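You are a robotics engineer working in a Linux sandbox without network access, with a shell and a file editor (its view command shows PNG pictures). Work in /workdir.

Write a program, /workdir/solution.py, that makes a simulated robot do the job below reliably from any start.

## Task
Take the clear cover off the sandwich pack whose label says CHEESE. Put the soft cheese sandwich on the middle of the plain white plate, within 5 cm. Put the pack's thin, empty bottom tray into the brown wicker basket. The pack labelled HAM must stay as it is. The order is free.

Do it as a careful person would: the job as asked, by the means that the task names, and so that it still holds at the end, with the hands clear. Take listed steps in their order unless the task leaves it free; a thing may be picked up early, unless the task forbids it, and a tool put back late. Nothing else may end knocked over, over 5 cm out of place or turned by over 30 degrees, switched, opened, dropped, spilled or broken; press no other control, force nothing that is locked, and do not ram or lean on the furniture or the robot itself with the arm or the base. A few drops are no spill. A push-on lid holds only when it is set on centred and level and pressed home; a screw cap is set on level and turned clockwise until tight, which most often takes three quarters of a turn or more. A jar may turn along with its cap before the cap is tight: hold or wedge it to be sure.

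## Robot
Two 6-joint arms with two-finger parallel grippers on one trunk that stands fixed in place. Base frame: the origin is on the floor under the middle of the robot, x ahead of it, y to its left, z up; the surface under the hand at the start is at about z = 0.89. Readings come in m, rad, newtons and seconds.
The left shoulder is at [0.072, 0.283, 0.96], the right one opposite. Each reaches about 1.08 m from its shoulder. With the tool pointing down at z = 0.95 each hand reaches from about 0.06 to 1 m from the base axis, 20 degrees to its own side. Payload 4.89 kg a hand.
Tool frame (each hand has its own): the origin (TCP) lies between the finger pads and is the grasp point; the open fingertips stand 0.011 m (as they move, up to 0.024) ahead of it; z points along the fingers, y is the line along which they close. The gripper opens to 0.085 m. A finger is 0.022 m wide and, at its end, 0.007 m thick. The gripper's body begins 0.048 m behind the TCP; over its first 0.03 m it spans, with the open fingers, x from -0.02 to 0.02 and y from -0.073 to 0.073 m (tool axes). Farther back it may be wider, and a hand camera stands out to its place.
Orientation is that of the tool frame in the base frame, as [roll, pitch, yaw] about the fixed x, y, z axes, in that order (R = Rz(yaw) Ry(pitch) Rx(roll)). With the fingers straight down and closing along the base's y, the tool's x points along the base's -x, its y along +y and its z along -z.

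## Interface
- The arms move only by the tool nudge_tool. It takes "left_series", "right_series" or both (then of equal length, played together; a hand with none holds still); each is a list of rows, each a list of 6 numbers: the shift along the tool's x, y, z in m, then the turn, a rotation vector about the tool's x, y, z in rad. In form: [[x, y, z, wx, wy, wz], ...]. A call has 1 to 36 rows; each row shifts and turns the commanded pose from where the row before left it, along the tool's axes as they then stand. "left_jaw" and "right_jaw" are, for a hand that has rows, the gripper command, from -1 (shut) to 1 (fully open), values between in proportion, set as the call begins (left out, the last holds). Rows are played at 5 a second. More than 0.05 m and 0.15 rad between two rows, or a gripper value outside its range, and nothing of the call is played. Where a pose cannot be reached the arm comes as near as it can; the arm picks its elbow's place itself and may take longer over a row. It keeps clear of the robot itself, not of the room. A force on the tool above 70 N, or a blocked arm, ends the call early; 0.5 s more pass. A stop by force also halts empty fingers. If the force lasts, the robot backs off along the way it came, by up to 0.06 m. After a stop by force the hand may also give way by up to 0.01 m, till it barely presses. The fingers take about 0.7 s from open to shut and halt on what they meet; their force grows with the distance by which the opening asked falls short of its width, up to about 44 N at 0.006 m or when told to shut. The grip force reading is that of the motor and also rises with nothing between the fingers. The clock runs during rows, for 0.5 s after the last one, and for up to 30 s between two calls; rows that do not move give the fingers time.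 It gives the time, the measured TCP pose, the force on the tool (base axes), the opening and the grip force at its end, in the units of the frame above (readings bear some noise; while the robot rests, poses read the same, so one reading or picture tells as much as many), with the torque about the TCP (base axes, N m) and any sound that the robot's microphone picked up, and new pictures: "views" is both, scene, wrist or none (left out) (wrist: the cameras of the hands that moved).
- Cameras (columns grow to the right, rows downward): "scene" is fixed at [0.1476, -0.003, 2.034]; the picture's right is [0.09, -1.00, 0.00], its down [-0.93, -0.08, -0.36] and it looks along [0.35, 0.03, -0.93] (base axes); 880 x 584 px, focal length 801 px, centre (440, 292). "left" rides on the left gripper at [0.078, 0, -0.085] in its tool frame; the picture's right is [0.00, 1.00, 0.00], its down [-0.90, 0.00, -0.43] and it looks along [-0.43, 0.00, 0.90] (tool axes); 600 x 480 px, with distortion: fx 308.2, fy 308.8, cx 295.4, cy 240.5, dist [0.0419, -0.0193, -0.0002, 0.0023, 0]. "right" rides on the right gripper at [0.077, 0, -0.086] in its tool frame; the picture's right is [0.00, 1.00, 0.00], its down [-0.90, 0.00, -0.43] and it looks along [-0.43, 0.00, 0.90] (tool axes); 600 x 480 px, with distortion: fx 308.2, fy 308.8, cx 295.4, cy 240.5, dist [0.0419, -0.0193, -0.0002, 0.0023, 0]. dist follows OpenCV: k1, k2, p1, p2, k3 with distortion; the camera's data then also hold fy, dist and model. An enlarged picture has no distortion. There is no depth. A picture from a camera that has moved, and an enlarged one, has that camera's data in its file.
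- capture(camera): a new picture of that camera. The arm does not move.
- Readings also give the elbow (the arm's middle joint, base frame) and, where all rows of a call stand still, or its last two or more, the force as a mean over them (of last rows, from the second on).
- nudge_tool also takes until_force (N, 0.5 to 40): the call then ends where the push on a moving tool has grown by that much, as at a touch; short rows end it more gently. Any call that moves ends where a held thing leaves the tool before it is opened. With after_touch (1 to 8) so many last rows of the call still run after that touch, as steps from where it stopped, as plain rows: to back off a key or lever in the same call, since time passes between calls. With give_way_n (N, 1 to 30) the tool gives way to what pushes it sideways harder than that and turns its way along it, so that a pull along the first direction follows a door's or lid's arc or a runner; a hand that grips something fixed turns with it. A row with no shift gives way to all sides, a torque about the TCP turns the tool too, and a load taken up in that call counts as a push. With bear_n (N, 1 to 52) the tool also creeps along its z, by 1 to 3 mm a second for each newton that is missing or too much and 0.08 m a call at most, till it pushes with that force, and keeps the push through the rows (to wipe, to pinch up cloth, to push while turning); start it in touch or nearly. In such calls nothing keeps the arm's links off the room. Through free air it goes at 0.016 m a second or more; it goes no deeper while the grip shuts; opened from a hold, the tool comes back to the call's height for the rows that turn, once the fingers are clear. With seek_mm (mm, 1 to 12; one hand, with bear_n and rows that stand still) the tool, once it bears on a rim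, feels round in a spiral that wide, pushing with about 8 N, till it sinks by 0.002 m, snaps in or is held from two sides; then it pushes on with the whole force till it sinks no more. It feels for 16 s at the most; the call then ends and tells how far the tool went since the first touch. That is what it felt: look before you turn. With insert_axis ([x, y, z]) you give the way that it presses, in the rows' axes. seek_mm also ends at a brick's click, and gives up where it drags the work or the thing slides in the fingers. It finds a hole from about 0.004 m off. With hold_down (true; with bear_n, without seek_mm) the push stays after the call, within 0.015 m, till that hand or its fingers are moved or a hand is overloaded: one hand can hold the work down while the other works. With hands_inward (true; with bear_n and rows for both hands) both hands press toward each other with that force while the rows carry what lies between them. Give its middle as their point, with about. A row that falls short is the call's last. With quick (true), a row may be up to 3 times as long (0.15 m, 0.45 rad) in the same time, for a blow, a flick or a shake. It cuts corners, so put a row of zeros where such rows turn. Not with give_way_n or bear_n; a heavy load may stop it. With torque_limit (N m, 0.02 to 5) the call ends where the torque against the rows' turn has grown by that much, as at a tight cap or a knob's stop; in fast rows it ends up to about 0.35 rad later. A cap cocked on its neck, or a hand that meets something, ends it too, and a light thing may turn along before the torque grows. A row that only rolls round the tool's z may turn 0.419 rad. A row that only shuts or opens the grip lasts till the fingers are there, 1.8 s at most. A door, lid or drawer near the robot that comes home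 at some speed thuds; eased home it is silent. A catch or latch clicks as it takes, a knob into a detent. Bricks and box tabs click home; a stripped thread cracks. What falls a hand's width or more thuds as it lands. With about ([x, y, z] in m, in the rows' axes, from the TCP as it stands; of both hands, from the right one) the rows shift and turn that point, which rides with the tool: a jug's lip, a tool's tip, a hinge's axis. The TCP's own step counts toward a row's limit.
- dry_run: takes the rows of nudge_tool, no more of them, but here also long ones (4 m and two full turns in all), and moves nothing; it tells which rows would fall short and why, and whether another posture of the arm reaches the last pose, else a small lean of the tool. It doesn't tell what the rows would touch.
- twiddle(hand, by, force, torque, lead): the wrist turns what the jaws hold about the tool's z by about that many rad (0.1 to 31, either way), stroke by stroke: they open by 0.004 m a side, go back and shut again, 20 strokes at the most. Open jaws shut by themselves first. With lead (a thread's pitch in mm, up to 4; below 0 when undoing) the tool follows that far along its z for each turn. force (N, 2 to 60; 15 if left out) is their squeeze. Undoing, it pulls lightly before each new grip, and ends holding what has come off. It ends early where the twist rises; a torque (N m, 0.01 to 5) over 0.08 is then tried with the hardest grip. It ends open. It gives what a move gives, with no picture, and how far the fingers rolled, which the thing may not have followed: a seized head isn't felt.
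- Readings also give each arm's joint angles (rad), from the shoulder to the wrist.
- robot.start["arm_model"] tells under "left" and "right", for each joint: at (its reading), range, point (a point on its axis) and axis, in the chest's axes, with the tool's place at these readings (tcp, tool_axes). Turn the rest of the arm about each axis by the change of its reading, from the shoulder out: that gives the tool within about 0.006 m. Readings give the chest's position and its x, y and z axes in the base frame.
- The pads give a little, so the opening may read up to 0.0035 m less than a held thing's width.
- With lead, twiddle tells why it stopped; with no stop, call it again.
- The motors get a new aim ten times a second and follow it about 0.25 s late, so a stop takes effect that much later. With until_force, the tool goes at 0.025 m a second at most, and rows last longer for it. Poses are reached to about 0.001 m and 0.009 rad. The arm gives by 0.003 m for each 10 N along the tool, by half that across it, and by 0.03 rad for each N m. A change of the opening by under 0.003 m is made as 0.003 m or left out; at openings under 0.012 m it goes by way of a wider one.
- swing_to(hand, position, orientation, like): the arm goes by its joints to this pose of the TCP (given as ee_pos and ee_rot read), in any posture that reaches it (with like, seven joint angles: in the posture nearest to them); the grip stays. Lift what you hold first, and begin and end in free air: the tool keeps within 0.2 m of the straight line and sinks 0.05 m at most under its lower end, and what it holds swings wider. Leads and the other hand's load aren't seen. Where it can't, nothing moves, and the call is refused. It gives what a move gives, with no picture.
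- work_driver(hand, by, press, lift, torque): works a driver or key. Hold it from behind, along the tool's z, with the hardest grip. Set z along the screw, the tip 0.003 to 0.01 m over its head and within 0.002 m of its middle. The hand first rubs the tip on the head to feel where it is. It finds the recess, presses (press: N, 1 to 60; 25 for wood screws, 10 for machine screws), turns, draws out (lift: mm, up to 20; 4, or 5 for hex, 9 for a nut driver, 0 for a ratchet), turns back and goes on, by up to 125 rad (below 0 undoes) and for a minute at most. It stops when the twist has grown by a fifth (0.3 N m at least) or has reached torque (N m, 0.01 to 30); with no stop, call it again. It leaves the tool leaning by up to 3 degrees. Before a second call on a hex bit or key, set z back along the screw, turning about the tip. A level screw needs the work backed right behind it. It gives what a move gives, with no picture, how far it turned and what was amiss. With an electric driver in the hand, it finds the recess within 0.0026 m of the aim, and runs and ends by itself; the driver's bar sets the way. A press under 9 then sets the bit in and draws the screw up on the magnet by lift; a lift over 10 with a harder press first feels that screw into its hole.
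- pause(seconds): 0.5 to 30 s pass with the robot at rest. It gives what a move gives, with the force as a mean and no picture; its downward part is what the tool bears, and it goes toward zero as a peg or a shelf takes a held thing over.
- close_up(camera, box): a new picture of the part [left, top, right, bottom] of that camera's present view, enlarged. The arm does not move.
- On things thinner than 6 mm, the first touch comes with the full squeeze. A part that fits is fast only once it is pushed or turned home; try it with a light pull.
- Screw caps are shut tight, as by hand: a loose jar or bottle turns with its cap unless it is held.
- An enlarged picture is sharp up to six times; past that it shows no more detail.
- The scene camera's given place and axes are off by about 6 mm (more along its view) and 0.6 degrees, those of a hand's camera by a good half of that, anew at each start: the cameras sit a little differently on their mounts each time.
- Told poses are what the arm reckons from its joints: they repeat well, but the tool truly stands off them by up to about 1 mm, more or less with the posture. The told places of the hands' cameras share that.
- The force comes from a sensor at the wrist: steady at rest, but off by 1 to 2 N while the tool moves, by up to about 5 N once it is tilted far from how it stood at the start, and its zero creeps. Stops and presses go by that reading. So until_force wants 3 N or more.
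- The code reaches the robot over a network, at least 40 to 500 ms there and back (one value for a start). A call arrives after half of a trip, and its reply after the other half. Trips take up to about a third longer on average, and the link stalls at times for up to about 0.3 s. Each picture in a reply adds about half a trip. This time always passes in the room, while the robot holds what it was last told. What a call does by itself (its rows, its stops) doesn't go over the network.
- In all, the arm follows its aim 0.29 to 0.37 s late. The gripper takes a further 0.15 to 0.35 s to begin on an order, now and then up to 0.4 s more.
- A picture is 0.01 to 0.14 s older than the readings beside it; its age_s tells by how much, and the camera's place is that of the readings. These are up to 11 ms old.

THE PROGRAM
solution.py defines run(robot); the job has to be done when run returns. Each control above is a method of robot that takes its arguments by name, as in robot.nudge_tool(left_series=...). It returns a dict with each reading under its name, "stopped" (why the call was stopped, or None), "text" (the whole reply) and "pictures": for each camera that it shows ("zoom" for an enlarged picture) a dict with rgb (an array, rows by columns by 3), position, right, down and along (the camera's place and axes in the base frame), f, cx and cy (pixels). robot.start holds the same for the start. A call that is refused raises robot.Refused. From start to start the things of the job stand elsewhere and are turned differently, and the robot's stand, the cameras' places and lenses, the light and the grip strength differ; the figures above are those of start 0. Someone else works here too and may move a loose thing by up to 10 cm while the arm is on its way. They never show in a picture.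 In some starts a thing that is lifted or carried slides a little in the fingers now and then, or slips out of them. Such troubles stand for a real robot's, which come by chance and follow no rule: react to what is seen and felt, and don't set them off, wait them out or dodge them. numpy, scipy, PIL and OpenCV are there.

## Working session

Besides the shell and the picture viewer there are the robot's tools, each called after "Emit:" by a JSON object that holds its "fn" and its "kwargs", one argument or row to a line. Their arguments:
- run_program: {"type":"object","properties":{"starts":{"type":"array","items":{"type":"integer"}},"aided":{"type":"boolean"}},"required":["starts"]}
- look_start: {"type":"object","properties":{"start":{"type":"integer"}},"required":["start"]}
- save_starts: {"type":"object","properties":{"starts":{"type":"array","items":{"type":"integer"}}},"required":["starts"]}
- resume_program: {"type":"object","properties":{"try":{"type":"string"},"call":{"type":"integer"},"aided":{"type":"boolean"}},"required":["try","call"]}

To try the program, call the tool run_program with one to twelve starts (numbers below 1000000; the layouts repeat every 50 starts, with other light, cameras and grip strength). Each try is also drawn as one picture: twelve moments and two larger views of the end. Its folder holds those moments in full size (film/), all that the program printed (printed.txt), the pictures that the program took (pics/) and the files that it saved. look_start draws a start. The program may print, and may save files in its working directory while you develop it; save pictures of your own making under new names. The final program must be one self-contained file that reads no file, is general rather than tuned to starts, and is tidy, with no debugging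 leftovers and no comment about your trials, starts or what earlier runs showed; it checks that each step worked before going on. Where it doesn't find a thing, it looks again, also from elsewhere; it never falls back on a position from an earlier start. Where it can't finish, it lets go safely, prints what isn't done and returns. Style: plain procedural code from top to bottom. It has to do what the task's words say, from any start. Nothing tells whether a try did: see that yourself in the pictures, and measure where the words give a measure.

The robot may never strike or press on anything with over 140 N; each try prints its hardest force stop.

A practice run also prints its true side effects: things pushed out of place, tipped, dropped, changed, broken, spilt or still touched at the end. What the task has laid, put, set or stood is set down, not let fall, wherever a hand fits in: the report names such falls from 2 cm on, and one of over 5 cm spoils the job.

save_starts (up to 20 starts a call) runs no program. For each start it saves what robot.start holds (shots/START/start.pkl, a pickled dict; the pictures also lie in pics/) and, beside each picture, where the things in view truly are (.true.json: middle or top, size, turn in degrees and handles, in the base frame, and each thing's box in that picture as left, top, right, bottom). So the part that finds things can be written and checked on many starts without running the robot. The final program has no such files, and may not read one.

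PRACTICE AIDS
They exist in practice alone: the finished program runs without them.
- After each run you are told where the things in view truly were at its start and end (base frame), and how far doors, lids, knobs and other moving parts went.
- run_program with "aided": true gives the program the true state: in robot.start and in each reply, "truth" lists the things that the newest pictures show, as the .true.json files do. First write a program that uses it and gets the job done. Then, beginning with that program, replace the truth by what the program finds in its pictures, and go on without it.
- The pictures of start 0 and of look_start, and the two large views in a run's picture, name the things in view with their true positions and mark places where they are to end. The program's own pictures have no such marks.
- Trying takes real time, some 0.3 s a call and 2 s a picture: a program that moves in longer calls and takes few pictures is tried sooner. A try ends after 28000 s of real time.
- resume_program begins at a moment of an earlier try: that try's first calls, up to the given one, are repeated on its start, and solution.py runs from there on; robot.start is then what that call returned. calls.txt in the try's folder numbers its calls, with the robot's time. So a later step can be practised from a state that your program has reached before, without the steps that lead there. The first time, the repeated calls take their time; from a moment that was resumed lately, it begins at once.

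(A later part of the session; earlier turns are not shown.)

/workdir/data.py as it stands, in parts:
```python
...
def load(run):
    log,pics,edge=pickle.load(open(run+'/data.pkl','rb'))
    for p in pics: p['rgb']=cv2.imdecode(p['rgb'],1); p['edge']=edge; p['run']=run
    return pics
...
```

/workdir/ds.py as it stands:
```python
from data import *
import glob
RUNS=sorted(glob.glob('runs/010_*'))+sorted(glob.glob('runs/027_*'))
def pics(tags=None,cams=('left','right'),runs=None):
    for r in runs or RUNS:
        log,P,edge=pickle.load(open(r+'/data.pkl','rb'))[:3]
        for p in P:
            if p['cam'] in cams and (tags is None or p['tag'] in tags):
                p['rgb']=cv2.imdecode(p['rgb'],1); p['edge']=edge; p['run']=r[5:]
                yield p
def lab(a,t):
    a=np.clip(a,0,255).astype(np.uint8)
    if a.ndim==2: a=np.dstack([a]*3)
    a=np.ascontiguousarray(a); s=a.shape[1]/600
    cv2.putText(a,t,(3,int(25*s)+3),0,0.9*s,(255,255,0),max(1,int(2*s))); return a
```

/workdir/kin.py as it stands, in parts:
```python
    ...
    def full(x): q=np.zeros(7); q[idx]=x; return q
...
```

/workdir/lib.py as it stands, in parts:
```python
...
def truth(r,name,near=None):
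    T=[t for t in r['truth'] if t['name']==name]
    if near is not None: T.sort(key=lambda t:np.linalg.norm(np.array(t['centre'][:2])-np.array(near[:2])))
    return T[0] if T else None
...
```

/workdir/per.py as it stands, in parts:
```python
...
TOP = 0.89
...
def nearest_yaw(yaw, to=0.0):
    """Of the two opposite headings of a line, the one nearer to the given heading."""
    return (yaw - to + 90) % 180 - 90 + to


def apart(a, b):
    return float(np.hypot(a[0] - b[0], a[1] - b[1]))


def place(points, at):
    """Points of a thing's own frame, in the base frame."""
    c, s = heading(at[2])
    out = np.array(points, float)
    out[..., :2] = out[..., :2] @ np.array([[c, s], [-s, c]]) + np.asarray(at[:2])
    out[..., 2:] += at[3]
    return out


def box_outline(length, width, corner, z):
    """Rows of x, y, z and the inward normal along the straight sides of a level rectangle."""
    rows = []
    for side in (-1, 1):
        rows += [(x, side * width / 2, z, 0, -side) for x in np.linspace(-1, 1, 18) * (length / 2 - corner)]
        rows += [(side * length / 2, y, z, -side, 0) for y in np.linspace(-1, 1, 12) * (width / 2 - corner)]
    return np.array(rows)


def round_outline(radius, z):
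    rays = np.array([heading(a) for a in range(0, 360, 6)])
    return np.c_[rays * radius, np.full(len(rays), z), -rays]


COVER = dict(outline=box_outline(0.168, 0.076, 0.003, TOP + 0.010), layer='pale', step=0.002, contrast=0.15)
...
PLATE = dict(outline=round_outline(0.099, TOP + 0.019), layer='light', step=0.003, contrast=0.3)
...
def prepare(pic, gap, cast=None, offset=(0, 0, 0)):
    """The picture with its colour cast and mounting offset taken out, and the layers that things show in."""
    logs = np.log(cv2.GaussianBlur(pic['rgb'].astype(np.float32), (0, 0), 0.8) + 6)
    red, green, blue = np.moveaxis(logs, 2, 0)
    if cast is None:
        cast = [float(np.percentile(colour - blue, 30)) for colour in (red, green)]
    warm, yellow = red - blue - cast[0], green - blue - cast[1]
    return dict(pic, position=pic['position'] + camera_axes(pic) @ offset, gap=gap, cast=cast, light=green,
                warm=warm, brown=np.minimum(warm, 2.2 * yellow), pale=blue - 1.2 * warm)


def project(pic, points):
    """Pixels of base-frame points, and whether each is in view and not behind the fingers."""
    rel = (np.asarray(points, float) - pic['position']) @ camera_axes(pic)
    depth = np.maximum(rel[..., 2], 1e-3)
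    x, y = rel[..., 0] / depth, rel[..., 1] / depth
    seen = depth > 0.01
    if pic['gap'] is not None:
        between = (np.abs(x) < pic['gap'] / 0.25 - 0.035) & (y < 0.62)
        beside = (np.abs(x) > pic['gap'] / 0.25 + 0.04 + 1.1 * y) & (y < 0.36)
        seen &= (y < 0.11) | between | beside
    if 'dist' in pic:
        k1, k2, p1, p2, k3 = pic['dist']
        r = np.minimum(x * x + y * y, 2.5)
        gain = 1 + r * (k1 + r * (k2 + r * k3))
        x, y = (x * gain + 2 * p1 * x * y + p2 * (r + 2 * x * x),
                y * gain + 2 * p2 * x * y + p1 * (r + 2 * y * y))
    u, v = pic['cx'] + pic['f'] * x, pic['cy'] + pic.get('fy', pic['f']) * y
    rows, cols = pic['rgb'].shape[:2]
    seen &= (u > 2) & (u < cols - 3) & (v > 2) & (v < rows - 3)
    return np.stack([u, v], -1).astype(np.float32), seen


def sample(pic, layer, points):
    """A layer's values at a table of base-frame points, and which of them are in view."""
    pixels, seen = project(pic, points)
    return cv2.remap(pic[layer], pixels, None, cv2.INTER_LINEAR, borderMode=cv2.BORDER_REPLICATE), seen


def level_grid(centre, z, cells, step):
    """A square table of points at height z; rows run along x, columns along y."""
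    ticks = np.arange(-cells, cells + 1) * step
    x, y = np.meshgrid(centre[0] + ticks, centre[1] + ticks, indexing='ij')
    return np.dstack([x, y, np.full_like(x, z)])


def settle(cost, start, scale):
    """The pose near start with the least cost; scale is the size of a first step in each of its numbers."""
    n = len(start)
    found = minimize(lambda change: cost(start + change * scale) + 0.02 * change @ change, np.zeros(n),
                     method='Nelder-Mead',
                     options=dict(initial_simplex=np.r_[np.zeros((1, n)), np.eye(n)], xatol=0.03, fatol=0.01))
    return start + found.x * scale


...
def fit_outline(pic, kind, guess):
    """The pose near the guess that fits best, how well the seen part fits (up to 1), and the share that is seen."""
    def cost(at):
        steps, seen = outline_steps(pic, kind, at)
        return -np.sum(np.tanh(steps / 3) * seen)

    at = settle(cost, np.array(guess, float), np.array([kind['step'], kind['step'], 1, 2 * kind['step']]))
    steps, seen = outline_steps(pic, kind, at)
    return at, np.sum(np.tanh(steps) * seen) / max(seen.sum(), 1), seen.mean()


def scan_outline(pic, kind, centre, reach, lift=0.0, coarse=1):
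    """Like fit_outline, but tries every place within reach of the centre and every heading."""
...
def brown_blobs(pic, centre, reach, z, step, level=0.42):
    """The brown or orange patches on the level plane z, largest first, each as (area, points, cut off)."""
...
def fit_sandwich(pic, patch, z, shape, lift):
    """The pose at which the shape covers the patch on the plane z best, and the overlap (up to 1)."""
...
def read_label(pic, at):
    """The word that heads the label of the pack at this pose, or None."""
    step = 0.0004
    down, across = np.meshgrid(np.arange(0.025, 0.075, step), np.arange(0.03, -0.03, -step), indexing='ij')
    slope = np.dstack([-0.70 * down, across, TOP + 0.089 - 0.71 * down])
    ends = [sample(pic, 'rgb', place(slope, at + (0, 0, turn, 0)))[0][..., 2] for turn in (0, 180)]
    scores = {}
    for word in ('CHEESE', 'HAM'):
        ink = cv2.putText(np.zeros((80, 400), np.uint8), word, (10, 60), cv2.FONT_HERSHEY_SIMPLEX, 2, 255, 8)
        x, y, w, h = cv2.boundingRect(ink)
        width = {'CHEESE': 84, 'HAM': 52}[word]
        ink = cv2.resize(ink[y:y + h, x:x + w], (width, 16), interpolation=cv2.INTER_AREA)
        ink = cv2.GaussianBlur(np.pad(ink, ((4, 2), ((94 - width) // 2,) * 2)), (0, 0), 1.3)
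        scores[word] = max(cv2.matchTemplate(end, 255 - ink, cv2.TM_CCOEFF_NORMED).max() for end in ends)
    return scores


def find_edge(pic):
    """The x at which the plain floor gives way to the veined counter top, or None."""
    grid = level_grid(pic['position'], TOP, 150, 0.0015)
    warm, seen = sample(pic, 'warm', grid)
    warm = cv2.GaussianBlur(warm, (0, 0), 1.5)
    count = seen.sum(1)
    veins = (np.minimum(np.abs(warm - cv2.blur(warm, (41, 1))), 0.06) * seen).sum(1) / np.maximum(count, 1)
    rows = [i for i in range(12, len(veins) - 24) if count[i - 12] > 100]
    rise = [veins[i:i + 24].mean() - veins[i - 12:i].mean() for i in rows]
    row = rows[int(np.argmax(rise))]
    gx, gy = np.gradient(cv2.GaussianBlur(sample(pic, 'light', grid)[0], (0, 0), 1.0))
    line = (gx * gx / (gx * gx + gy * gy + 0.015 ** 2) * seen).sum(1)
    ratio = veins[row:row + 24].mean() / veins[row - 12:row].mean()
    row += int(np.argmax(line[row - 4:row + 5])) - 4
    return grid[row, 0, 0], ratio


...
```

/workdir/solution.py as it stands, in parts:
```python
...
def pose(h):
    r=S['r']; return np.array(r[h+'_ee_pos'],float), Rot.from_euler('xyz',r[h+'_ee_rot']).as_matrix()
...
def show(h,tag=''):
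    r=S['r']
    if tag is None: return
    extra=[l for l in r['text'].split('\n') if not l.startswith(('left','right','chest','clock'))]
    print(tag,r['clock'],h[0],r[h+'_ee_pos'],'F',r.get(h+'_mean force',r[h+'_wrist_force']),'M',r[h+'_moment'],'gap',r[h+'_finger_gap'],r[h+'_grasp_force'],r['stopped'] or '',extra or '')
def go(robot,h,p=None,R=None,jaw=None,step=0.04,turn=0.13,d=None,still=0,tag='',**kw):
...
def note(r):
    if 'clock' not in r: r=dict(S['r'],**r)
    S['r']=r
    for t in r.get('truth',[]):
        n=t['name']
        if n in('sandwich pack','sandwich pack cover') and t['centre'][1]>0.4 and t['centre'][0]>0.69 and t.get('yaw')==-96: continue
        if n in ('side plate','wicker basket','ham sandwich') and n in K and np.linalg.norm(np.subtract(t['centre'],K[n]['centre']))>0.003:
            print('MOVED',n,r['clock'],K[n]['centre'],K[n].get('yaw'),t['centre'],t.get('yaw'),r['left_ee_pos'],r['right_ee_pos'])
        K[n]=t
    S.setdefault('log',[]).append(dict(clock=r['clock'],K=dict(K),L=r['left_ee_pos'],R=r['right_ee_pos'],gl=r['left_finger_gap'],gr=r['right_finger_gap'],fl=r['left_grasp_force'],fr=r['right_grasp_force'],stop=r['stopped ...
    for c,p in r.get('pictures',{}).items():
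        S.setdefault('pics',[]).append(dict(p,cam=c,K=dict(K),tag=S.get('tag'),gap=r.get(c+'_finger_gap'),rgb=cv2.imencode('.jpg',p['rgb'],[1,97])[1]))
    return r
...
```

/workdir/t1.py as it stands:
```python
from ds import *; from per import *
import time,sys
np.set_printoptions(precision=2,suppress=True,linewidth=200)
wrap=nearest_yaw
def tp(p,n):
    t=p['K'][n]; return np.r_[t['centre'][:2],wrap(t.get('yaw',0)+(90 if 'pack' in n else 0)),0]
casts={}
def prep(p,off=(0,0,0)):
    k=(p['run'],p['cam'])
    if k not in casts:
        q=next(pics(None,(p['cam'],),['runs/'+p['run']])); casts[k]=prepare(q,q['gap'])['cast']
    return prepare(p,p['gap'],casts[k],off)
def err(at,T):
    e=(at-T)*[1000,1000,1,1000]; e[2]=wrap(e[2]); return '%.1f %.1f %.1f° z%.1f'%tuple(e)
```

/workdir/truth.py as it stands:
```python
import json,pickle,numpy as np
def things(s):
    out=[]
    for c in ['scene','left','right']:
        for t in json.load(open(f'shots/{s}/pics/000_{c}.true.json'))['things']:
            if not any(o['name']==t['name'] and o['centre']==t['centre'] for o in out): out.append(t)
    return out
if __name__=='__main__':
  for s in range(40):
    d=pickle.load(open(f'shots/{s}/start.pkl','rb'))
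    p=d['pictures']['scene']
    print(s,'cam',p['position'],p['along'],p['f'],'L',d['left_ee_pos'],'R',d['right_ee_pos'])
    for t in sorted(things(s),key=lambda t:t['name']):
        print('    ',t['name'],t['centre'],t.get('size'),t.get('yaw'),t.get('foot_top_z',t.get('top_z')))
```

```bash
cd /workdir; cat >> per.py <<'E'


def plain(pic, at):
    """The share of a plate's outer ring that has no colour."""
    ring = np.array([round_outline(radius, TOP + 0.015)[:, :3] for radius in (0.075, 0.083, 0.09)])
    warm, seen = sample(pic, 'warm', place(ring, at))
    return np.mean(np.abs(warm - np.median(warm[seen]))[seen] < 0.12) if seen.any() else 0.0
E
cat > t6.py <<'E'
from t1 import *
import truth
C=(0.68,0.0)
for s in range(int(sys.argv[1]),int(sys.argv[2])):
    d=pickle.load(open(f'shots/{s}/start.pkl','rb')); T=truth.things(s)
    g=lambda n:np.array([t for t in T if t['name']==n][0]['centre'])
    pk=g('cheese sandwich'); out=[]
    t0=time.time()
    for c in('scene','left','right'):
        q=prepare(d['pictures'][c],None if c=='scene' else 0.085)
        at,sc,v=scan_outline(q,PLATE,C,0.65,coarse=2)
        o='%s P%.0f s%.2f v%.2f p%.2f'%(c[0],1000*apart(at,g('side plate')),sc,v,plain(q,at))
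        B=brown_blobs(q,C,0.7,TOP+0.05,0.004)
        for a,pts,cut in B:
            m=pts.mean(0)
            if a>0.012: o+=' B%.0f a%.0f%s'%(1000*apart(m,g('wicker basket')),a*1e4,'c'*int(cut))
            elif a>0.0006:
                at,sc,v=scan_outline(q,COVER,m,0.07,coarse=1.5)
                w='C' if apart(at,pk)<0.03 else 'H' if apart(at,pk+[0.14,0.585,0])<0.03 else 'x'
                if w!='x' or sc*v>0.4: o+=' %s%.2f'%(w,sc*v)
        out.append(o)
    print(s,' | '.join(out))
print(time.time()-t0)
E
python t6.py 0 40
```

```text
0 s P3 s1.00 v1.00 p1.00 B127 a208 C0.80 | l P10 s0.90 v1.00 p1.00 C0.63 | r P11 s0.99 v0.77 p1.00 B49 a315c C0.74
1 s P13 s0.76 v1.00 p0.88 B12 a597 C0.79 H0.79 x0.47 | l P3 s0.99 v0.92 p1.00 C0.78 | r P12 s1.00 v0.57 p1.00 B36 a500c C0.75
2 s P10 s0.99 v1.00 p1.00 B10 a572 C0.82 H0.80 | l P2 s0.98 v0.98 p1.00 C0.71 | r P6 s1.00 v0.63 p1.00 C0.66
3 s P4 s0.89 v1.00 p1.00 B16 a568 C0.95 H0.80 x0.49 x0.45 x0.41 | l P5 s0.99 v0.93 p1.00 C0.70 | r P11 s1.00 v0.55 p1.00 B42 a360c x0.76
4 s P12 s0.83 v1.00 p0.98 B19 a558 C0.96 H0.80 x0.57 x0.52 | l P2 s1.00 v1.00 p1.00 C0.67 | r P226 s0.32 v0.78 p0.76 x0.61
5 s P7 s0.81 v1.00 p1.00 B23 a580 C0.95 H0.80 x0.46 | l P8 s0.98 v1.00 p1.00 | r P8 s1.00 v0.47 p1.00 B88 a195c x0.74
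6 s P24 s0.99 v1.00 p1.00 B29 a573 C0.87 x0.49 H0.83 x0.49 | l P9 s0.98 v1.00 p1.00 C0.41 | r P400 s0.27 v1.00 p0.67 C0.96
7 s P5 s1.00 v1.00 p1.00 B16 a584 C0.74 x0.50 H0.78 | l P6 s1.00 v0.80 p1.00 C0.70 x0.41 | r P5 s0.99 v0.50 p1.00 B87 a312c x0.45 C0.80
8 s P11 s0.99 v1.00 p1.00 B25 a550 H0.84 x0.50 x0.58 x0.57 | l P9 s0.97 v0.85 p1.00 | r P5 s0.99 v1.00 p1.00 C0.81
9 s P12 s1.00 v1.00 p1.00 B22 a570 C0.85 x0.54 H0.82 | l P6 s0.99 v1.00 p1.00 C0.51 | r P7 s0.99 v0.50 p1.00 B89 a265c C0.73
10 s P7 s1.00 v1.00 p1.00 B10 a586 C0.81 x0.60 H0.86 x0.66 x0.46 | l P5 s0.99 v1.00 p0.99 | r P404 s0.34 v0.82 p0.46 C0.95
11 s P25 s0.98 v1.00 p1.00 B20 a580 C0.70 H0.61 x0.46 | l P6 s0.99 v1.00 p1.00 C0.69 x0.42 | r P1 s0.98 v0.38 p1.00 B98 a128c C0.67
12 s P8 s1.00 v1.00 p1.00 B1 a528 C0.69 H0.84 x0.60 x0.61 | l P10 s0.98 v1.00 p1.00 B93 a253c x0.55 | r P9 s0.99 v1.00 p1.00 B32 a454c C0.79
13 s P6 s1.00 v1.00 p1.00 B19 a588 x0.50 C0.79 H0.79 | l P8 s0.97 v1.00 p1.00 | r P540 s0.30 v1.00 p0.70 B67 a333c C0.78
14 s P21 s1.00 v1.00 p1.00 B13 a552 C0.73 x0.50 H0.78 x0.53 x0.56 | l P9 s1.00 v0.83 p1.00 x0.51 x0.51 | r P3 s1.00 v0.48 p1.00 C0.96
15 s P4 s0.99 v1.00 p1.00 B13 a571 C0.95 H0.80 x0.49 | l P9 s0.98 v0.82 p0.98 | r P2 s1.00 v0.35 p1.00 B90 a211c C0.92
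16 s P12 s1.00 v1.00 p1.00 B17 a554 C0.64 H0.84 x0.56 | l P7 s0.96 v1.00 p1.00 B105 a149c C0.25 | r P10 s0.99 v0.57 p1.00 B50 a464c C0.74
17 s P8 s0.96 v1.00 p1.00 B720 a3111c B27 a411 C0.69 H0.89 x0.46 | l P12 s0.98 v0.88 p1.00 B86 a222c C0.44 | r P5 s1.00 v0.57 p1.00 B14 a551c C0.72
18 s P4 s1.00 v1.00 p1.00 B28 a569 C0.82 H0.85 | l P9 s0.97 v1.00 p1.00 C0.42 | r P343 s0.28 v1.00 p0.51 B89 a215c C0.84
19 s P14 s0.98 v1.00 p1.00 B63 a552c C0.73 x0.49 H0.59 | l P5 s0.98 v0.93 p1.00 x0.54 | r P5 s0.99 v0.73 p1.00 B86 a234c C0.96
20 s P16 s0.99 v1.00 p1.00 B3 a552 C0.52 H0.73 x0.73 x0.73 | l P14 s0.97 v1.00 p1.00 C0.50 | r P5 s0.99 v0.45 p1.00 B21 a365c C0.79
21 s P14 s1.00 v1.00 p1.00 B22 a568 C0.78 H0.83 x0.56 | l P11 s0.97 v1.00 p1.00 B79 a200c | r P8 s1.00 v0.58 p1.00 B56 a374c C0.76
22 s P13 s0.92 v1.00 p0.99 B18 a582 x0.52 C0.95 H0.80 | l P3 s0.96 v1.00 p1.00 C0.42 | r P2 s0.99 v1.00 p1.00 B65 a154c C0.88
23 s P4 s0.95 v1.00 p1.00 B18 a581 x0.63 x0.52 H0.61 | l P3 s1.00 v1.00 p1.00 C0.74 | r P617 s0.34 v1.00 p0.71 B52 a393c C0.79
24 s P10 s1.00 v1.00 p1.00 B22 a581 C0.72 x0.54 H0.78 | l P9 s1.00 v0.77 p1.00 C0.71 | r P9 s1.00 v0.53 p1.00 C0.72
25 s P13 s0.93 v1.00 p1.00 B24 a623 C0.62 x0.46 H0.77 | l P6 s0.98 v1.00 p1.00 | r P13 s1.00 v0.48 p1.00 B91 a169c C0.87
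26 s P8 s0.99 v1.00 p1.00 B1 a527 C0.89 H0.80 x0.41 x0.42 | l P5 s0.98 v0.60 p1.00 C0.50 | r P334 s0.25 v1.00 p0.67 B38 a343c C0.78 x0.46
27 s P12 s1.00 v1.00 p1.00 B592 a5439c B1 a474c C0.63 H0.81 | l P5 s0.95 v1.00 p1.00 | r P12 s1.00 v0.70 p1.00 B57 a326c C0.81
28 s P17 s0.98 v1.00 p0.99 B25 a554 C0.81 H0.83 x0.64 x0.58 | l P4 s0.99 v1.00 p1.00 C0.73 | r P12 s1.00 v0.47 p1.00 C0.80
29 s P8 s0.67 v1.00 p0.78 B19 a539 C0.70 H0.79 x0.56 x0.52 x0.55 | l P7 s0.96 v1.00 p1.00 C0.70 | r P9 s1.00 v0.68 p1.00 B34 a413c x0.65
30 s P2 s1.00 v1.00 p1.00 B72 a302 C0.82 H0.82 x0.46 | l P9 s0.97 v1.00 p0.99 B62 a203c | r P5 s1.00 v0.52 p1.00 B9 a433c C0.60
31 s P10 s0.92 v1.00 p1.00 B2 a595 C0.95 H0.82 x0.62 x0.46 x0.54 | l P8 s0.98 v1.00 p1.00 B76 a150c | r P3 s1.00 v0.32 p1.00 B113 a136c C0.94
32 s P9 s1.00 v1.00 p1.00 B16 a554 C0.80 H0.83 x0.64 x0.64 | l P4 s0.99 v1.00 p1.00 | r P6 s0.99 v1.00 p1.00 B55 a335c C0.81
33 s P7 s0.97 v1.00 p1.00 B1 a511 H0.83 C0.76 | l P4 s1.00 v1.00 p1.00 C0.69 | r P583 s0.28 v1.00 p0.53 B23 a284c x0.66
34 s P13 s0.82 v1.00 p1.00 B24 a593 C0.94 H0.80 | l P5 s0.99 v1.00 p1.00 B90 a155c C0.47 | r P5 s1.00 v0.42 p1.00 B30 a348c C0.67
35 s P15 s0.99 v1.00 p1.00 B22 a594 C0.69 H0.63 | l P8 s0.99 v0.93 p1.00 C0.72 | r P4 s1.00 v0.45 p1.00 B88 a159c C0.88
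36 s P5 s1.00 v1.00 p1.00 B4 a559 C0.78 H0.63 x0.68 | l P3 s0.99 v1.00 p1.00 x0.46 C0.75 x0.43 | r P4 s1.00 v0.60 p1.00 B110 a140c x0.62
37 s P9 s1.00 v1.00 p1.00 B23 a558 C0.88 H0.79 | l P7 s1.00 v0.97 p0.99 C0.42 | r P13 s1.00 v0.70 p1.00 C0.96
38 s P10 s1.00 v1.00 p1.00 B21 a587 C0.95 H0.80 x0.51 x0.49 x0.53 | l P9 s0.96 v1.00 p1.00 | r P282 s0.27 v1.00 p0.54 B53 a311c x0.64
39 s P12 s1.00 v1.00 p1.00 B4 a543 C0.76 H0.75 x0.62 | l P1 s0.93 v1.00 p1.00 C0.61 | r P14 s1.00 v0.88 p1.00 B108 a162c x0.40 C0.95
0.303377628326416
```

```bash
cd /workdir; cat > t7.py <<'E'
from t1 import *
out={}
for p in pics(('sandwich','swdone','coverdown','plate'),runs=RUNS):
    q=prep(p); t=p['K']['cheese sandwich']; c=np.array(t['corners']); 
    d=c[0]-c[3]; d2=c[0]-c[1]; d=d if np.linalg.norm(d)>np.linalg.norm(d2) else d2
    T=np.r_[c.mean(0)[:2],np.degrees(np.arctan2(d[1],d[0])),c[:,2].mean()-TOP]
    if p['tag'] not in('sandwich','swdone'): continue
    t0=time.time()
    B=brown_blobs(q,T,0.15,TOP+0.03,0.0015,0.5)
    B=[b for b in B if apart(b[1].mean(0),T)<0.05]
    if not B: continue
    a,pts,cut=B[0]
    at,io=fit_sandwich(q,pts,TOP+0.03,SANDWICH_STANDING,0.009)
    at2,io2=fit_sandwich(q,pts,TOP+0.03,SANDWICH_LYING,0.009)
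    out.setdefault(p['tag'],[]).append('%s %s io%.2f/%.2f a%.0f%s'%(p['run'][9:],err(at,T),io,io2,a*1e4,'c'*int(cut)))
print(time.time()-t0,t)
for k,v in out.items(): print(k,' | '.join(v))
E
python t7.py
```

```text
0.011401653289794922 {'name': 'cheese sandwich', 'centre': [0.695, 0.112, 0.918], 'corners': [[0.759, 0.088, 0.902], [0.758, 0.136, 0.901], [0.632, 0.137, 0.901], [0.632, 0.089, 0.901]], 'top_z': 0.959}
sandwich 0 -9.0 -1.8 -0.8° z-0.2 io0.91/0.72 a67 | 18 -4.4 0.1 0.5° z-0.2 io0.95/0.73 a62 | 6 -2.4 1.3 -0.2° z-0.2 io0.88/0.72 a70 | 7 -2.4 3.6 0.5° z-0.2 io0.93/0.73 a66 | 11 -2.4 -2.6 0.1° z-0.2 io0.87/0.72 a70 | 14 -4.3 -3.8 0.1° z-0.2 io0.92/0.72 a66 | 17 -7.1 3.6 1.4° z-0.2 io0.95/0.73 a63 | 2 -1.6 -3.4 1.2° z-0.2 io0.96/0.73 a62 | 20 -7.7 -0.7 0.1° z-0.2 io0.95/0.72 a64 | 23 -2.8 -1.7 0.2° z-0.2 io0.94/0.72 a65 | 5 -2.7 -3.0 1.1° z-0.2 io0.96/0.73 a62
swdone 0 -9.0 1.6 -0.6° z-2.3 io0.91/0.71 a67 | 18 -3.7 1.2 0.6° z-2.2 io0.97/0.73 a62 | 6 -2.3 2.0 0.2° z-2.2 io0.90/0.72 a68 | 7 -1.8 3.6 0.6° z-2.2 io0.94/0.73 a65 | 11 -2.9 -1.4 -0.2° z-2.2 io0.90/0.71 a69 | 14 -5.2 -2.1 -0.2° z-2.2 io0.93/0.72 a66 | 17 -5.6 5.5 1.0° z-2.2 io0.96/0.73 a63 | 2 -1.8 -2.8 1.0° z-2.2 io0.97/0.73 a61 | 20 -6.7 1.0 0.6° z-2.2 io0.95/0.72 a64 | 23 -2.7 -0.5 0.1° z-2.2 io0.96/0.72 a64 | 5 -2.3 -2.3 0.6° z-2.2 io0.97/0.73 a62
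```

```bash
cd /workdir; cat > prog.py <<'E'
"""Opens the CHEESE pack, puts the sandwich on the white plate and the empty tray into the wicker basket.

The cover is snapped onto a tray that is too flat to be held from above. So the pack is first set with one end
over the counter's edge, where the right hand takes the tray from the front while the left lifts the cover off.

A pose of a thing is (x, y, yaw in degrees, lift above where it would stand on the counter).
"""
from types import SimpleNamespace

import cv2
import numpy as np
from scipy.optimize import minimize
from scipy.spatial.transform import Rotation

TOP = 0.89            # height of the counter
CLEAR = TOP + 0.15    # from this height on, a hand passes over the things of the job
OPEN = 0.085
OVERHANG = 0.048      # how far the tray's end sticks out over the edge while the cover is taken off
EDGE_YAW = 15         # the pack's heading there, which keeps the level right hand off the trunk
SHOULDER = {'left': np.array([0.06, 0.42, 0.96]), 'right': np.array([0.06, -0.42, 0.96])}
REST = {'left': (0.42, 0.35, 0), 'right': (0.42, -0.35, 0)}
LOOKOUTS = {'left': [(0.50, 0.15, 0), (0.50, 0.35, 0), (0.45, 0.0, -20), (0.58, 0.20, 0)],
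            'right': [(0.50, -0.15, 0), (0.55, -0.35, 0), (0.42, -0.05, 20), (0.62, -0.20, 0)]}
LEVEL_POSTURE = [0.56, -0.24, 0.0, 2.13, 0.32, -1.87, 0.0]
DOWN_POSTURE = [0.4, 0.0, 0.0, 1.5, 1.5, 1.57, 0.4]
SWING_POINT = np.array([0.45, -0.12, 1.15])


# ------------------------------------------------------------------ shapes

def heading(yaw):
    return np.array([np.cos(np.radians(yaw)), np.sin(np.radians(yaw))])


def nearest_yaw(yaw, to=0.0):
    """Of the two opposite headings of a line, the one nearer to the given heading."""
    return (yaw - to + 90) % 180 - 90 + to


def apart(a, b):
    return float(np.hypot(a[0] - b[0], a[1] - b[1]))


def same_pose(a, b, shift=0.004, turn=3):
    return apart(a, b) < shift and abs(nearest_yaw(a[2] - b[2])) < turn


def ahead(at, distance):
    return at + np.r_[heading(at[2]) * distance, 0, 0]


def place(points, at):
    """Points of a thing's own frame, in the base frame."""
    c, s = heading(at[2])
    out = np.array(points, float)
    out[..., :2] = out[..., :2] @ np.array([[c, s], [-s, c]]) + np.asarray(at[:2])
    out[..., 2:] += at[3]
    return out


def box_outline(length, width, corner, z):
    """Rows of x, y, z and the inward normal along the straight sides of a level rectangle."""
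    rows = []
    for side in (-1, 1):
        rows += [(x, side * width / 2, z, 0, -side) for x in np.linspace(-1, 1, 18) * (length / 2 - corner)]
        rows += [(side * length / 2, y, z, -side, 0) for y in np.linspace(-1, 1, 12) * (width / 2 - corner)]
    return np.array(rows)


def round_outline(radius, z):
    rays = np.array([heading(angle) for angle in range(0, 360, 6)])
    return np.c_[rays * radius, np.full(len(rays), z), -rays]


# Each kind of thing: its footprint (half length, half width, rounding), the hand's height for looking at it,
# the picture layer that its outline shows in, and for those that are picked up, the grip's height and width.
COVER = SimpleNamespace(name='cover', size=(0.088, 0.038, 0), view=TOP + 0.18, grip=TOP + 0.053, width=0.066,
                        outline=box_outline(0.168, 0.076, 0.003, TOP + 0.001), layer='pale', step=0.002,
                        contrast=0.15, good=0.62)
TRAY = SimpleNamespace(name='tray', size=(0.081, 0.035, 0), view=TOP + 0.16, grip=TOP + 0.0175, width=0.070,
                       outline=box_outline(0.162, 0.070, 0.008, TOP + 0.008), layer='pale', step=0.002,
                       contrast=0.12, good=0.72)
BASKET = SimpleNamespace(name='basket', size=(0.110, 0.069, 0.025), view=TOP + 0.26,
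                         outline=box_outline(0.270, 0.188, 0.025, TOP + 0.091), layer='warm', step=0.003,
                         contrast=0.15, good=0.7)
PLATE = SimpleNamespace(name='plate', size=(0, 0, 0.1), view=TOP + 0.20, outline=round_outline(0.099, TOP + 0.019),
                        layer='light', step=0.003, contrast=0.3, good=0.7)
SANDWICH = SimpleNamespace(name='sandwich', size=(0.063, 0.026, 0), view=TOP + 0.16, grip=TOP + 0.035, good=0.78)
BREAD = [(side * x, z) for side in (-1, 1) for x, z in ((0.063, 0.0), (0.063, 0.006), (0.008, 0.056))]
STANDING = np.array([(x, y, TOP + z) for x, z in BREAD for y in (-0.0245, 0.0245)])
TRAY_HEIGHT = 0.009
PLATE_FLOOR = 0.0115
BASKET_FLOOR = 0.007


# ------------------------------------------------------------------ pictures

def camera_axes(pic):
    return np.array([pic['right'], pic['down'], pic['along']], float).T


def picture(job, camera, reply):
    """A camera's picture with its colour cast and mounting offset taken out, and the layers that things show in."""
    pic = reply['pictures'][camera]
    logs = np.log(cv2.GaussianBlur(pic['rgb'].astype(np.float32), (0, 0), 0.8) + 6)
    red, green, blue = np.moveaxis(logs, 2, 0)
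    if camera not in job.cast:
        job.cast[camera] = [float(np.percentile(colour - blue, 30)) for colour in (red, green)]
    warm, yellow = red - blue - job.cast[camera][0], green - blue - job.cast[camera][1]
    return dict(pic, position=pic['position'] + camera_axes(pic) @ job.mount[camera],
                gap=job.now.get(camera + '_finger_gap'), light=green, warm=warm,
                brown=np.minimum(warm, 2.2 * yellow), pale=blue - 1.2 * warm)


def project(pic, points):
    """Pixels of base-frame points, and whether each is in view and not behind the fingers."""
    rel = (np.asarray(points, float) - pic['position']) @ camera_axes(pic)
    depth = np.maximum(rel[..., 2], 1e-3)
    x, y = rel[..., 0] / depth, rel[..., 1] / depth
    seen = depth > 0.01
    if pic['gap'] is not None:
        between = (np.abs(x) < pic['gap'] / 0.25 - 0.035) & (y < 0.62)
        beside = (np.abs(x) > pic['gap'] / 0.25 + 0.04 + 1.1 * y) & (y < 0.36)
        seen &= (y < 0.11) | between | beside
    if 'dist' in pic:
        k1, k2, p1, p2, k3 = pic['dist']
        r = np.minimum(x * x + y * y, 2.5)
        gain = 1 + r * (k1 + r * (k2 + r * k3))
        x, y = (x * gain + 2 * p1 * x * y + p2 * (r + 2 * x * x),
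                y * gain + 2 * p2 * x * y + p1 * (r + 2 * y * y))
    u, v = pic['cx'] + pic['f'] * x, pic['cy'] + pic.get('fy', pic['f']) * y
    rows, cols = pic['rgb'].shape[:2]
    seen &= (u > 2) & (u < cols - 3) & (v > 2) & (v < rows - 3)
    return np.stack([u, v], -1).astype(np.float32), seen


def sample(pic, layer, points):
    """A layer's values at a table of base-frame points, and which of them are in view."""
    pixels, seen = project(pic, points)
    return cv2.remap(pic[layer], pixels, None, cv2.INTER_LINEAR, borderMode=cv2.BORDER_REPLICATE), seen


def level_grid(centre, z, cells, step):
    """A square table of points at height z; rows run along x, columns along y."""
    ticks = np.arange(-cells, cells + 1) * step
    x, y = np.meshgrid(centre[0] + ticks, centre[1] + ticks, indexing='ij')
    return np.dstack([x, y, np.full_like(x, z)])


def settle(cost, start, scale):
    """The numbers near start with the least cost; scale is the size of a first step in each."""
    n = len(start)
    found = minimize(lambda change: cost(start + change * scale) + 0.02 * change @ change, np.zeros(n),
                     method='Nelder-Mead',
                     options=dict(initial_simplex=np.r_[np.zeros((1, n)), np.eye(n)], xatol=0.03, fatol=0.01))
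    return start + found.x * scale


def across_outline(pic, kind, at, depths):
    """The kind's layer at these depths inside each point of its outline, and which points are in view."""
    inward = np.c_[kind.outline[:, 3:], np.zeros(len(kind.outline))]
    values, seen = sample(pic, kind.layer, place([kind.outline[:, :3] + depth * inward for depth in depths], at))
    return values, seen.all(0)


def fit_outline(pic, kind, guess):
    """The pose near the guess that fits best, how well the seen part fits (up to 1), and the share that is seen."""
    def rises(at):
        values, seen = across_outline(pic, kind, at, kind.step * np.array([1.2, 0.6, -0.6, -1.2]))
        return (values[:2] - values[2:]).mean(0)[seen] / kind.contrast

    at = settle(lambda at: -np.tanh(rises(at) / 3).sum(), np.array(guess, float),
                np.array([kind.step, kind.step, 0 if kind is PLATE else 1, 2 * kind.step]))
    rise = rises(at)
    return at, np.tanh(rise).sum() / max(len(rise), 1), len(rise) / len(kind.outline)


def scan_outline(pic, kind, centre, reach, coarse=1.0, skip=None):
    """Like fit_outline, but tries every heading and every place within reach of the centre."""
    step = kind.step * coarse
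    near = int(reach / step)
    far = near + int(np.hypot(*kind.outline[:, :2].T).max() / step) + 2
    grid = level_grid(centre, kind.outline[0, 2] + centre[3], far, step)
    image, seen = sample(pic, kind.layer, grid)
    if skip is not None:
        seen &= distance_to(COVER, skip, grid) > 0.004
    gx, gy = np.gradient(cv2.GaussianBlur(image, (0, 0), 1.0))
    scale = seen / np.sqrt(gx * gx + gy * gy + (0.2 * kind.contrast) ** 2)
    gx, gy = gx * scale, gy * scale
    best, guess = -np.inf, None
    for yaw in [0] if kind is PLATE else range(-90, 90, 3):
        cells = np.rint(place(kind.outline[:, :2], (0, 0, yaw, 0)) / step).astype(int) + far - near
        total = np.zeros((2 * near + 1, 2 * near + 1), np.float32)
        for (i, j), (nx, ny) in zip(cells, place(kind.outline[:, 3:], (0, 0, yaw, 0)).tolist()):
            window = np.s_[i:i + 2 * near + 1, j:j + 2 * near + 1]
            match = gx[window] * nx + gy[window] * ny
            total += match * match * match
        if total.max() > best:
            cell = np.array(np.unravel_index(total.argmax(), total.shape))
            best, guess = total.max(), np.r_[centre[:2] + (cell - near) * step, yaw, centre[3]]
    return fit_outline(pic, kind, guess)


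def brown_patches(pic, grid, level):
    """The brown or orange patches on a level grid, as masks, and which of its points are in view."""
    brown, seen = sample(pic, 'brown', grid)
    mask = ((cv2.GaussianBlur(brown, (0, 0), 1.0) > level) & seen).astype(np.uint8)
    mask = cv2.morphologyEx(mask, cv2.MORPH_OPEN, np.ones((3, 3), np.uint8))
    count, labels = cv2.connectedComponents(cv2.morphologyEx(mask, cv2.MORPH_CLOSE, np.ones((5, 5), np.uint8)))
    return [labels == k for k in range(1, count)], seen


def fit_sandwich(job, pic, centre, reach):
    """The pose at which a sandwich covers an orange patch best, and their overlap (up to 1)."""
    step, z, eye = 0.0015, TOP + 0.03, pic['position']
    grid = level_grid(centre, z, int((reach + 0.08) / step), step)
    patches, seen = brown_patches(pic, grid, 0.5)

    def overlap(at, patch):
        rays = place(STANDING, np.r_[at, centre[3]]) - eye
        shadow = (eye[:2] + rays[:, :2] * (z - eye[2]) / rays[:, 2:] - grid[0, 0, :2]) / step
        mask = cv2.fillConvexPoly(np.zeros(patch.shape, np.uint8), cv2.convexHull(np.int32(shadow[:, ::-1] * 16)),
                                  1, shift=4) > 0
        return np.count_nonzero(mask & patch) / np.count_nonzero((mask & seen) | patch)

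    best = (centre, 0.0)
    for patch in patches:
        if 0.002 < patch.sum() * step ** 2 < 0.02:
            starts = [np.r_[grid[patch][:, :2].mean(0), yaw] for yaw in range(-90, 90, 10)] + [centre[:3]]
            at = settle(lambda at: -100 * overlap(at, patch), max(starts, key=lambda at: overlap(at, patch)),
                        np.array([0.004, 0.004, 4]))
            best = max(best, (np.r_[at, centre[3]], overlap(at, patch)), key=lambda found: found[1])
    return best


def has_flange(pic, at):
    """Whether the outline at this pose is the cover's whitish band rather than the tray's evenly clear face."""
    values, seen = across_outline(pic, TRAY, at, (0.001, 0.002, 0.003, 0.008, 0.010))
    return seen.any() and np.median((values[:3].max(0) - values[3:].mean(0))[seen]) > 0.3


def is_plain(pic, at):
    """Whether the plate at this pose has one colour all round."""
    warm, seen = across_outline(pic, SimpleNamespace(outline=PLATE.outline, layer='warm'), at, (0.009, 0.016, 0.024))
    return seen.any() and np.mean(np.abs(warm[:, seen] - np.median(warm[:, seen])) < 0.12) > 0.8


def spot(job, pic, kind, centre, reach, coarse=1.0):
    """The pose of the thing of this kind within reach of the centre, or None."""
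    if kind is SANDWICH:
        at, fit = fit_sandwich(job, pic, centre, reach)
        return at if fit > kind.good else None
    at, fit, seen = scan_outline(pic, kind, centre, reach, coarse)
    if kind is TRAY and has_flange(pic, at):
        at, fit, seen = scan_outline(pic, kind, centre, reach, coarse, skip=at)
    if fit < kind.good or seen < 0.35 or abs(at[3] - centre[3]) > 0.035 or (kind is PLATE and not is_plain(pic, at)):
        return None
    return at


def sightings(job, pic, kind):
    """Rough poses at which a picture from afar may show a thing of this kind, the nearest first."""
    middle = np.array([0.68, 0.0, 0.0, 0.0])
    if kind is PLATE:
        found = [spot(job, pic, kind, middle, 0.55, coarse=2)]
    elif kind is TRAY:
        found = [spot(job, pic, kind, np.r_[middle[0] - 0.05, y, 0, 0], 0.3, coarse=1.25) for y in (-0.3, 0.2)]
    else:
        step = 0.004
        grid = level_grid(middle, TOP + 0.05, int(0.65 / step), step)
        least, most = (0.012, 0.08) if kind is BASKET else (0.0006, 0.012)
        found = [np.r_[grid[patch][:, :2].mean(0), 0, 0] for patch in brown_patches(pic, grid, 0.42)[0]
                 if least < patch.sum() * step ** 2 < most]
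        if kind is COVER:
            fits = [scan_outline(pic, kind, at + (0, 0, 0, TRAY_HEIGHT), 0.07, coarse=1.5) for at in found]
            found = [np.r_[at[:3], TRAY_HEIGHT] for at, fit, seen in fits if fit * seen > 0.55]
    return sorted((at for at in found if at is not None and 0.3 < at[0] < 1.05), key=lambda at: apart(at, (0, 0)))


def read_label(pic, at):
    """The word that heads the label of the pack at this pose, or None."""
    step = 0.0004
    down, across = np.meshgrid(np.arange(0.025, 0.075, step), np.arange(0.03, -0.03, -step), indexing='ij')
    slope = np.dstack([-0.70 * down, across, TOP + 0.080 - 0.71 * down])
    ends = [sample(pic, 'rgb', place(slope, at + (0, 0, turn, 0)))[0][..., 2] for turn in (0, 180)]
    scores = {None: 0.68}
    for word, width in (('CHEESE', 84), ('HAM', 52)):
        ink = cv2.putText(np.zeros((80, 400), np.uint8), word, (10, 60), cv2.FONT_HERSHEY_SIMPLEX, 2, 255, 8)
        x, y, w, h = cv2.boundingRect(ink)
        ink = cv2.resize(ink[y:y + h, x:x + w], (width, 16), interpolation=cv2.INTER_AREA)
        ink = cv2.GaussianBlur(np.pad(ink, ((4, 2), ((94 - width) // 2,) * 2)), (0, 0), 1.3)
        scores[word] = max(cv2.matchTemplate(end, 255 - ink, cv2.TM_CCOEFF_NORMED).max() for end in ends)
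    return max(scores, key=scores.get)


def spot_edge(pic):
    """The x at which the plain floor gives way to the veined counter top, or None."""
    grid = level_grid(pic['position'], TOP, 150, 0.0015)
    warm, seen = sample(pic, 'warm', grid)
    warm = cv2.GaussianBlur(warm, (0, 0), 1.5)
    count = seen.sum(1)
    veins = (np.minimum(np.abs(warm - cv2.blur(warm, (41, 1))), 0.06) * seen).sum(1) / np.maximum(count, 1)
    row = max((i for i in range(12, len(veins) - 24) if count[i - 12] > 100),
              key=lambda i: veins[i:i + 24].mean() - veins[i - 12:i].mean())
    if veins[row:row + 24].mean() < 2 * veins[row - 12:row].mean():
        return None
    gx, gy = np.gradient(cv2.GaussianBlur(sample(pic, 'light', grid)[0], (0, 0), 1.0))
    line = (gx * gx / (gx * gx + gy * gy + 0.015 ** 2) * seen).sum(1)
    return grid[row - 4 + np.argmax(line[row - 4:row + 5]), 0, 0]


def shows_tray_inside(pic, basket):
    """Whether a tray-sized pale patch lies within the basket's rim while the rim itself is bare."""
    step = 0.002
    grid = level_grid(basket, BASKET.outline[0, 2], 85, step)
    warm, seen = sample(pic, 'warm', grid)
    pale = cv2.GaussianBlur(warm, (0, 0), 1.5) < 0.36
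    depth = -distance_to(BASKET, basket, grid)
    rim = seen & (depth > 0.004) & (depth < 0.010)
    return np.sum(pale & seen & (depth > 0.012)) * step ** 2 > 0.002 and pale[rim].mean() < 0.04


# ------------------------------------------------------------------ room on the counter

def distance_to(kind, at, points):
    """How far points lie outside a thing's footprint (below 0: inside)."""
    local = (points[..., 0] - at[0] + 1j * (points[..., 1] - at[1])) * np.exp(-1j * np.radians(at[2]))
    x, y = np.abs(local.real) - kind.size[0], np.abs(local.imag) - kind.size[1]
    return np.hypot(np.maximum(x, 0), np.maximum(y, 0)) + np.minimum(np.maximum(x, y), 0) - kind.size[2]


def crowding(job, kind, poses, others):
    """By how much a gripped thing at each of these poses lacks room from the others and from the edge."""
    length, width = kind.size[:2]
    body = [x * length + 1j * y * width for x in (-1, -0.5, 0, 0.5, 1) for y in (-1, 0, 1)] + [0.065j, -0.065j]
    points = poses[..., :1] + 1j * poses[..., 1:2] + np.exp(1j * np.radians(poses[..., 2:3])) * np.array(body)
    points = np.stack([points.real, points.imag], -1)
    lack = np.maximum(job.edge + 0.025 - poses[..., 0], 0)
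    for other in others:
        lack = lack + np.maximum(0.025 - distance_to(other, job.at[other.name], points).min(-1), 0)
    return lack


def out_of_reach(hand, poses):
    return np.maximum(np.hypot(poses[..., 0] - SHOULDER[hand][0], poses[..., 1] - SHOULDER[hand][1]) - 0.85, 0)


def poses_around(at, reach, step):
    grid = level_grid(at, at[2], int(reach / step), step).reshape(-1, 3)
    return np.c_[grid, np.zeros(len(grid))]


def via_point(job, hand, kind, start, goal, others):
    """The pose by way of which a thing goes low over the counter from start to goal, short and with room."""
    vias = poses_around((start + goal) / 2, 0.2, 0.02)
    shares = np.linspace(0, 1, 12)[:, None, None]
    cost = 10 * out_of_reach(hand, vias)
    for end in (start, goal):
        length = np.hypot(*(vias - end)[:, :2].T)
        cost += length * (1 + 0.2 * length + 200 * crowding(job, kind, end + shares * (vias - end), others).mean(0))
    return vias[np.argmin(cost)]


# ------------------------------------------------------------------ moving

def tool_pose(job, hand):
    return np.array(job.now[hand + '_ee_pos']), Rotation.from_euler('xyz', job.now[hand + '_ee_rot'])


def upright(yaw):
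    """The tool pointing down, with its camera looking along this heading."""
    return Rotation.from_euler('yz', [180, yaw], degrees=True)


def level(yaw):
    """The tool pointing along this heading, with its camera on top."""
    return Rotation.from_euler('yz', [270, yaw + 180], degrees=True)


def above(hand, at, z):
    """The tool's pose over a thing: upright, or leaning outward as far as the arm's reach asks."""
    position = np.array([at[0], at[1], z])
    out = position - SHOULDER[hand]
    axis = np.array([out[1], -out[0], 0]) / np.hypot(*out[:2])
    for lean in np.radians(np.arange(40)):
        rotation = Rotation.from_rotvec(axis * lean) * upright(at[2])
        wrist = out - rotation.apply([0, 0, 0.242])
        span = np.sqrt(max(wrist[:2] @ wrist[:2] - 0.127 ** 2, 0))
        if np.hypot(span - 0.1 * np.cos(lean), wrist[2] - 0.1 * np.sin(lean)) < 0.80:
            break
    return position, rotation


def move(job, hand, poses, pace=0.04, **options):
    """Takes the tool through the poses in straight lines; tells whether it got there without a stop."""
    position, rotation = tool_pose(job, hand)
    rows = []
    for goal, goal_rotation in poses:
        turn = (rotation.inv() * goal_rotation).as_rotvec()
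        count = int(max(np.linalg.norm(goal - position) / pace, np.linalg.norm(turn) / 0.14)) + 1
        for _ in range(count):
            rows.append(np.r_[rotation.inv().apply(goal - position) / count, turn / count].tolist())
            rotation = rotation * Rotation.from_rotvec(turn / count)
        position = goal
    if 'views' in options:
        rows.append([0.0] * 6)
    for first in range(0, len(rows), 36):
        job.now = job.robot.nudge_tool(**{hand + '_series': rows[first:first + 36]}, **options)
        if job.now['stopped']:
            return False
    return np.linalg.norm(tool_pose(job, hand)[0] - position) < 0.008


def set_jaws(job, hand, opening, wait=1):
    job.now = job.robot.nudge_tool(**{hand + '_series': [[0.0] * 6] * wait, hand + '_jaw': opening / OPEN * 2 - 1})


def holds(job, hand):
    return job.now[hand + '_grasp_force'] > 1.2 and 'left the tool' not in (job.now['stopped'] or '')


def under_hand(job, hand, lift=0.0):
    position, rotation = tool_pose(job, hand)
    back = rotation.apply([1, 0, 0])
    return np.array([position[0], position[1], np.degrees(np.arctan2(-back[1], -back[0])), lift])


def travel(job, hand, at, z, **options):
    """Takes the hand over a place, rising clear of the things on the counter first."""
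    low = tool_pose(job, hand)[0][2] < CLEAR - 0.005
    rise = [above(hand, under_hand(job, hand), CLEAR)] if low else []
    return move(job, hand, rise + [above(hand, at, z)], **options)


def rest(job, hand):
    travel(job, hand, REST[hand], TOP + 0.26)


def view_from(job, hand, at, z):
    travel(job, hand, at, z, views='wrist')
    return picture(job, hand, job.now)


def lower(job, hand, at, z, slack, pace=0.005, **options):
    """Lowers the tool till it touches or is at z; tells whether it came within slack of z."""
    for _ in range(2):
        move(job, hand, [above(hand, at, z)], pace, until_force=3.5, **options)
        if tool_pose(job, hand)[0][2] < z + slack:
            return True
        if 'left the tool' in (job.now['stopped'] or ''):
            break
    return False


# ------------------------------------------------------------------ finding things

def close_in(job, hand, kind, guess):
    """Looks at a thing from above till two looks agree. Returns its pose, or None."""
    misses = 0
    for _ in range(7):
        guess = np.r_[guess[:2], nearest_yaw(guess[2], 0.2 * under_hand(job, hand)[2]), guess[3]]
        back = 0.035 if kind is BASKET else 0.0
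        job.view = view_from(job, hand, ahead(guess, -back), kind.view + 0.05 * misses * (kind is not BASKET))
        at = spot(job, job.view, kind, guess, 0.14 + 0.04 * misses)
        if at is None:
            misses += 1
            if misses > 1:
                break
        elif same_pose(at, guess):
            return np.r_[at[:2], nearest_yaw(at[2], guess[2]), at[3]]
        else:
            guess = np.r_[at[:3], guess[3]]
    return None


def overviews(job, hand):
    """Pictures of the counter from ever new places."""
    yield from job.first_views
    for lookout in LOOKOUTS[hand]:
        yield view_from(job, hand, lookout, TOP + 0.27)
        yield picture(job, 'scene', job.robot.capture(camera='scene'))


def guesses(job, hand, kind):
    """Places where a thing may be: where it was last, then wherever it is sighted."""
    if kind.name in job.at:
        yield job.at[kind.name]
    for pic in overviews(job, hand):
        for at in sightings(job, pic, kind):
            if out_of_reach(hand, at) < 0.15:
                yield at


def locate(job, hand, kind):
    """Finds a thing, notes its pose and leaves the hand above it. Returns the pose, or None."""
    for guess in guesses(job, hand, kind):
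        at = close_in(job, hand, kind, guess)
        if at is not None:
            job.at[kind.name] = at
            return at
    print(f'The {kind.name} is nowhere to be seen.')
    return None


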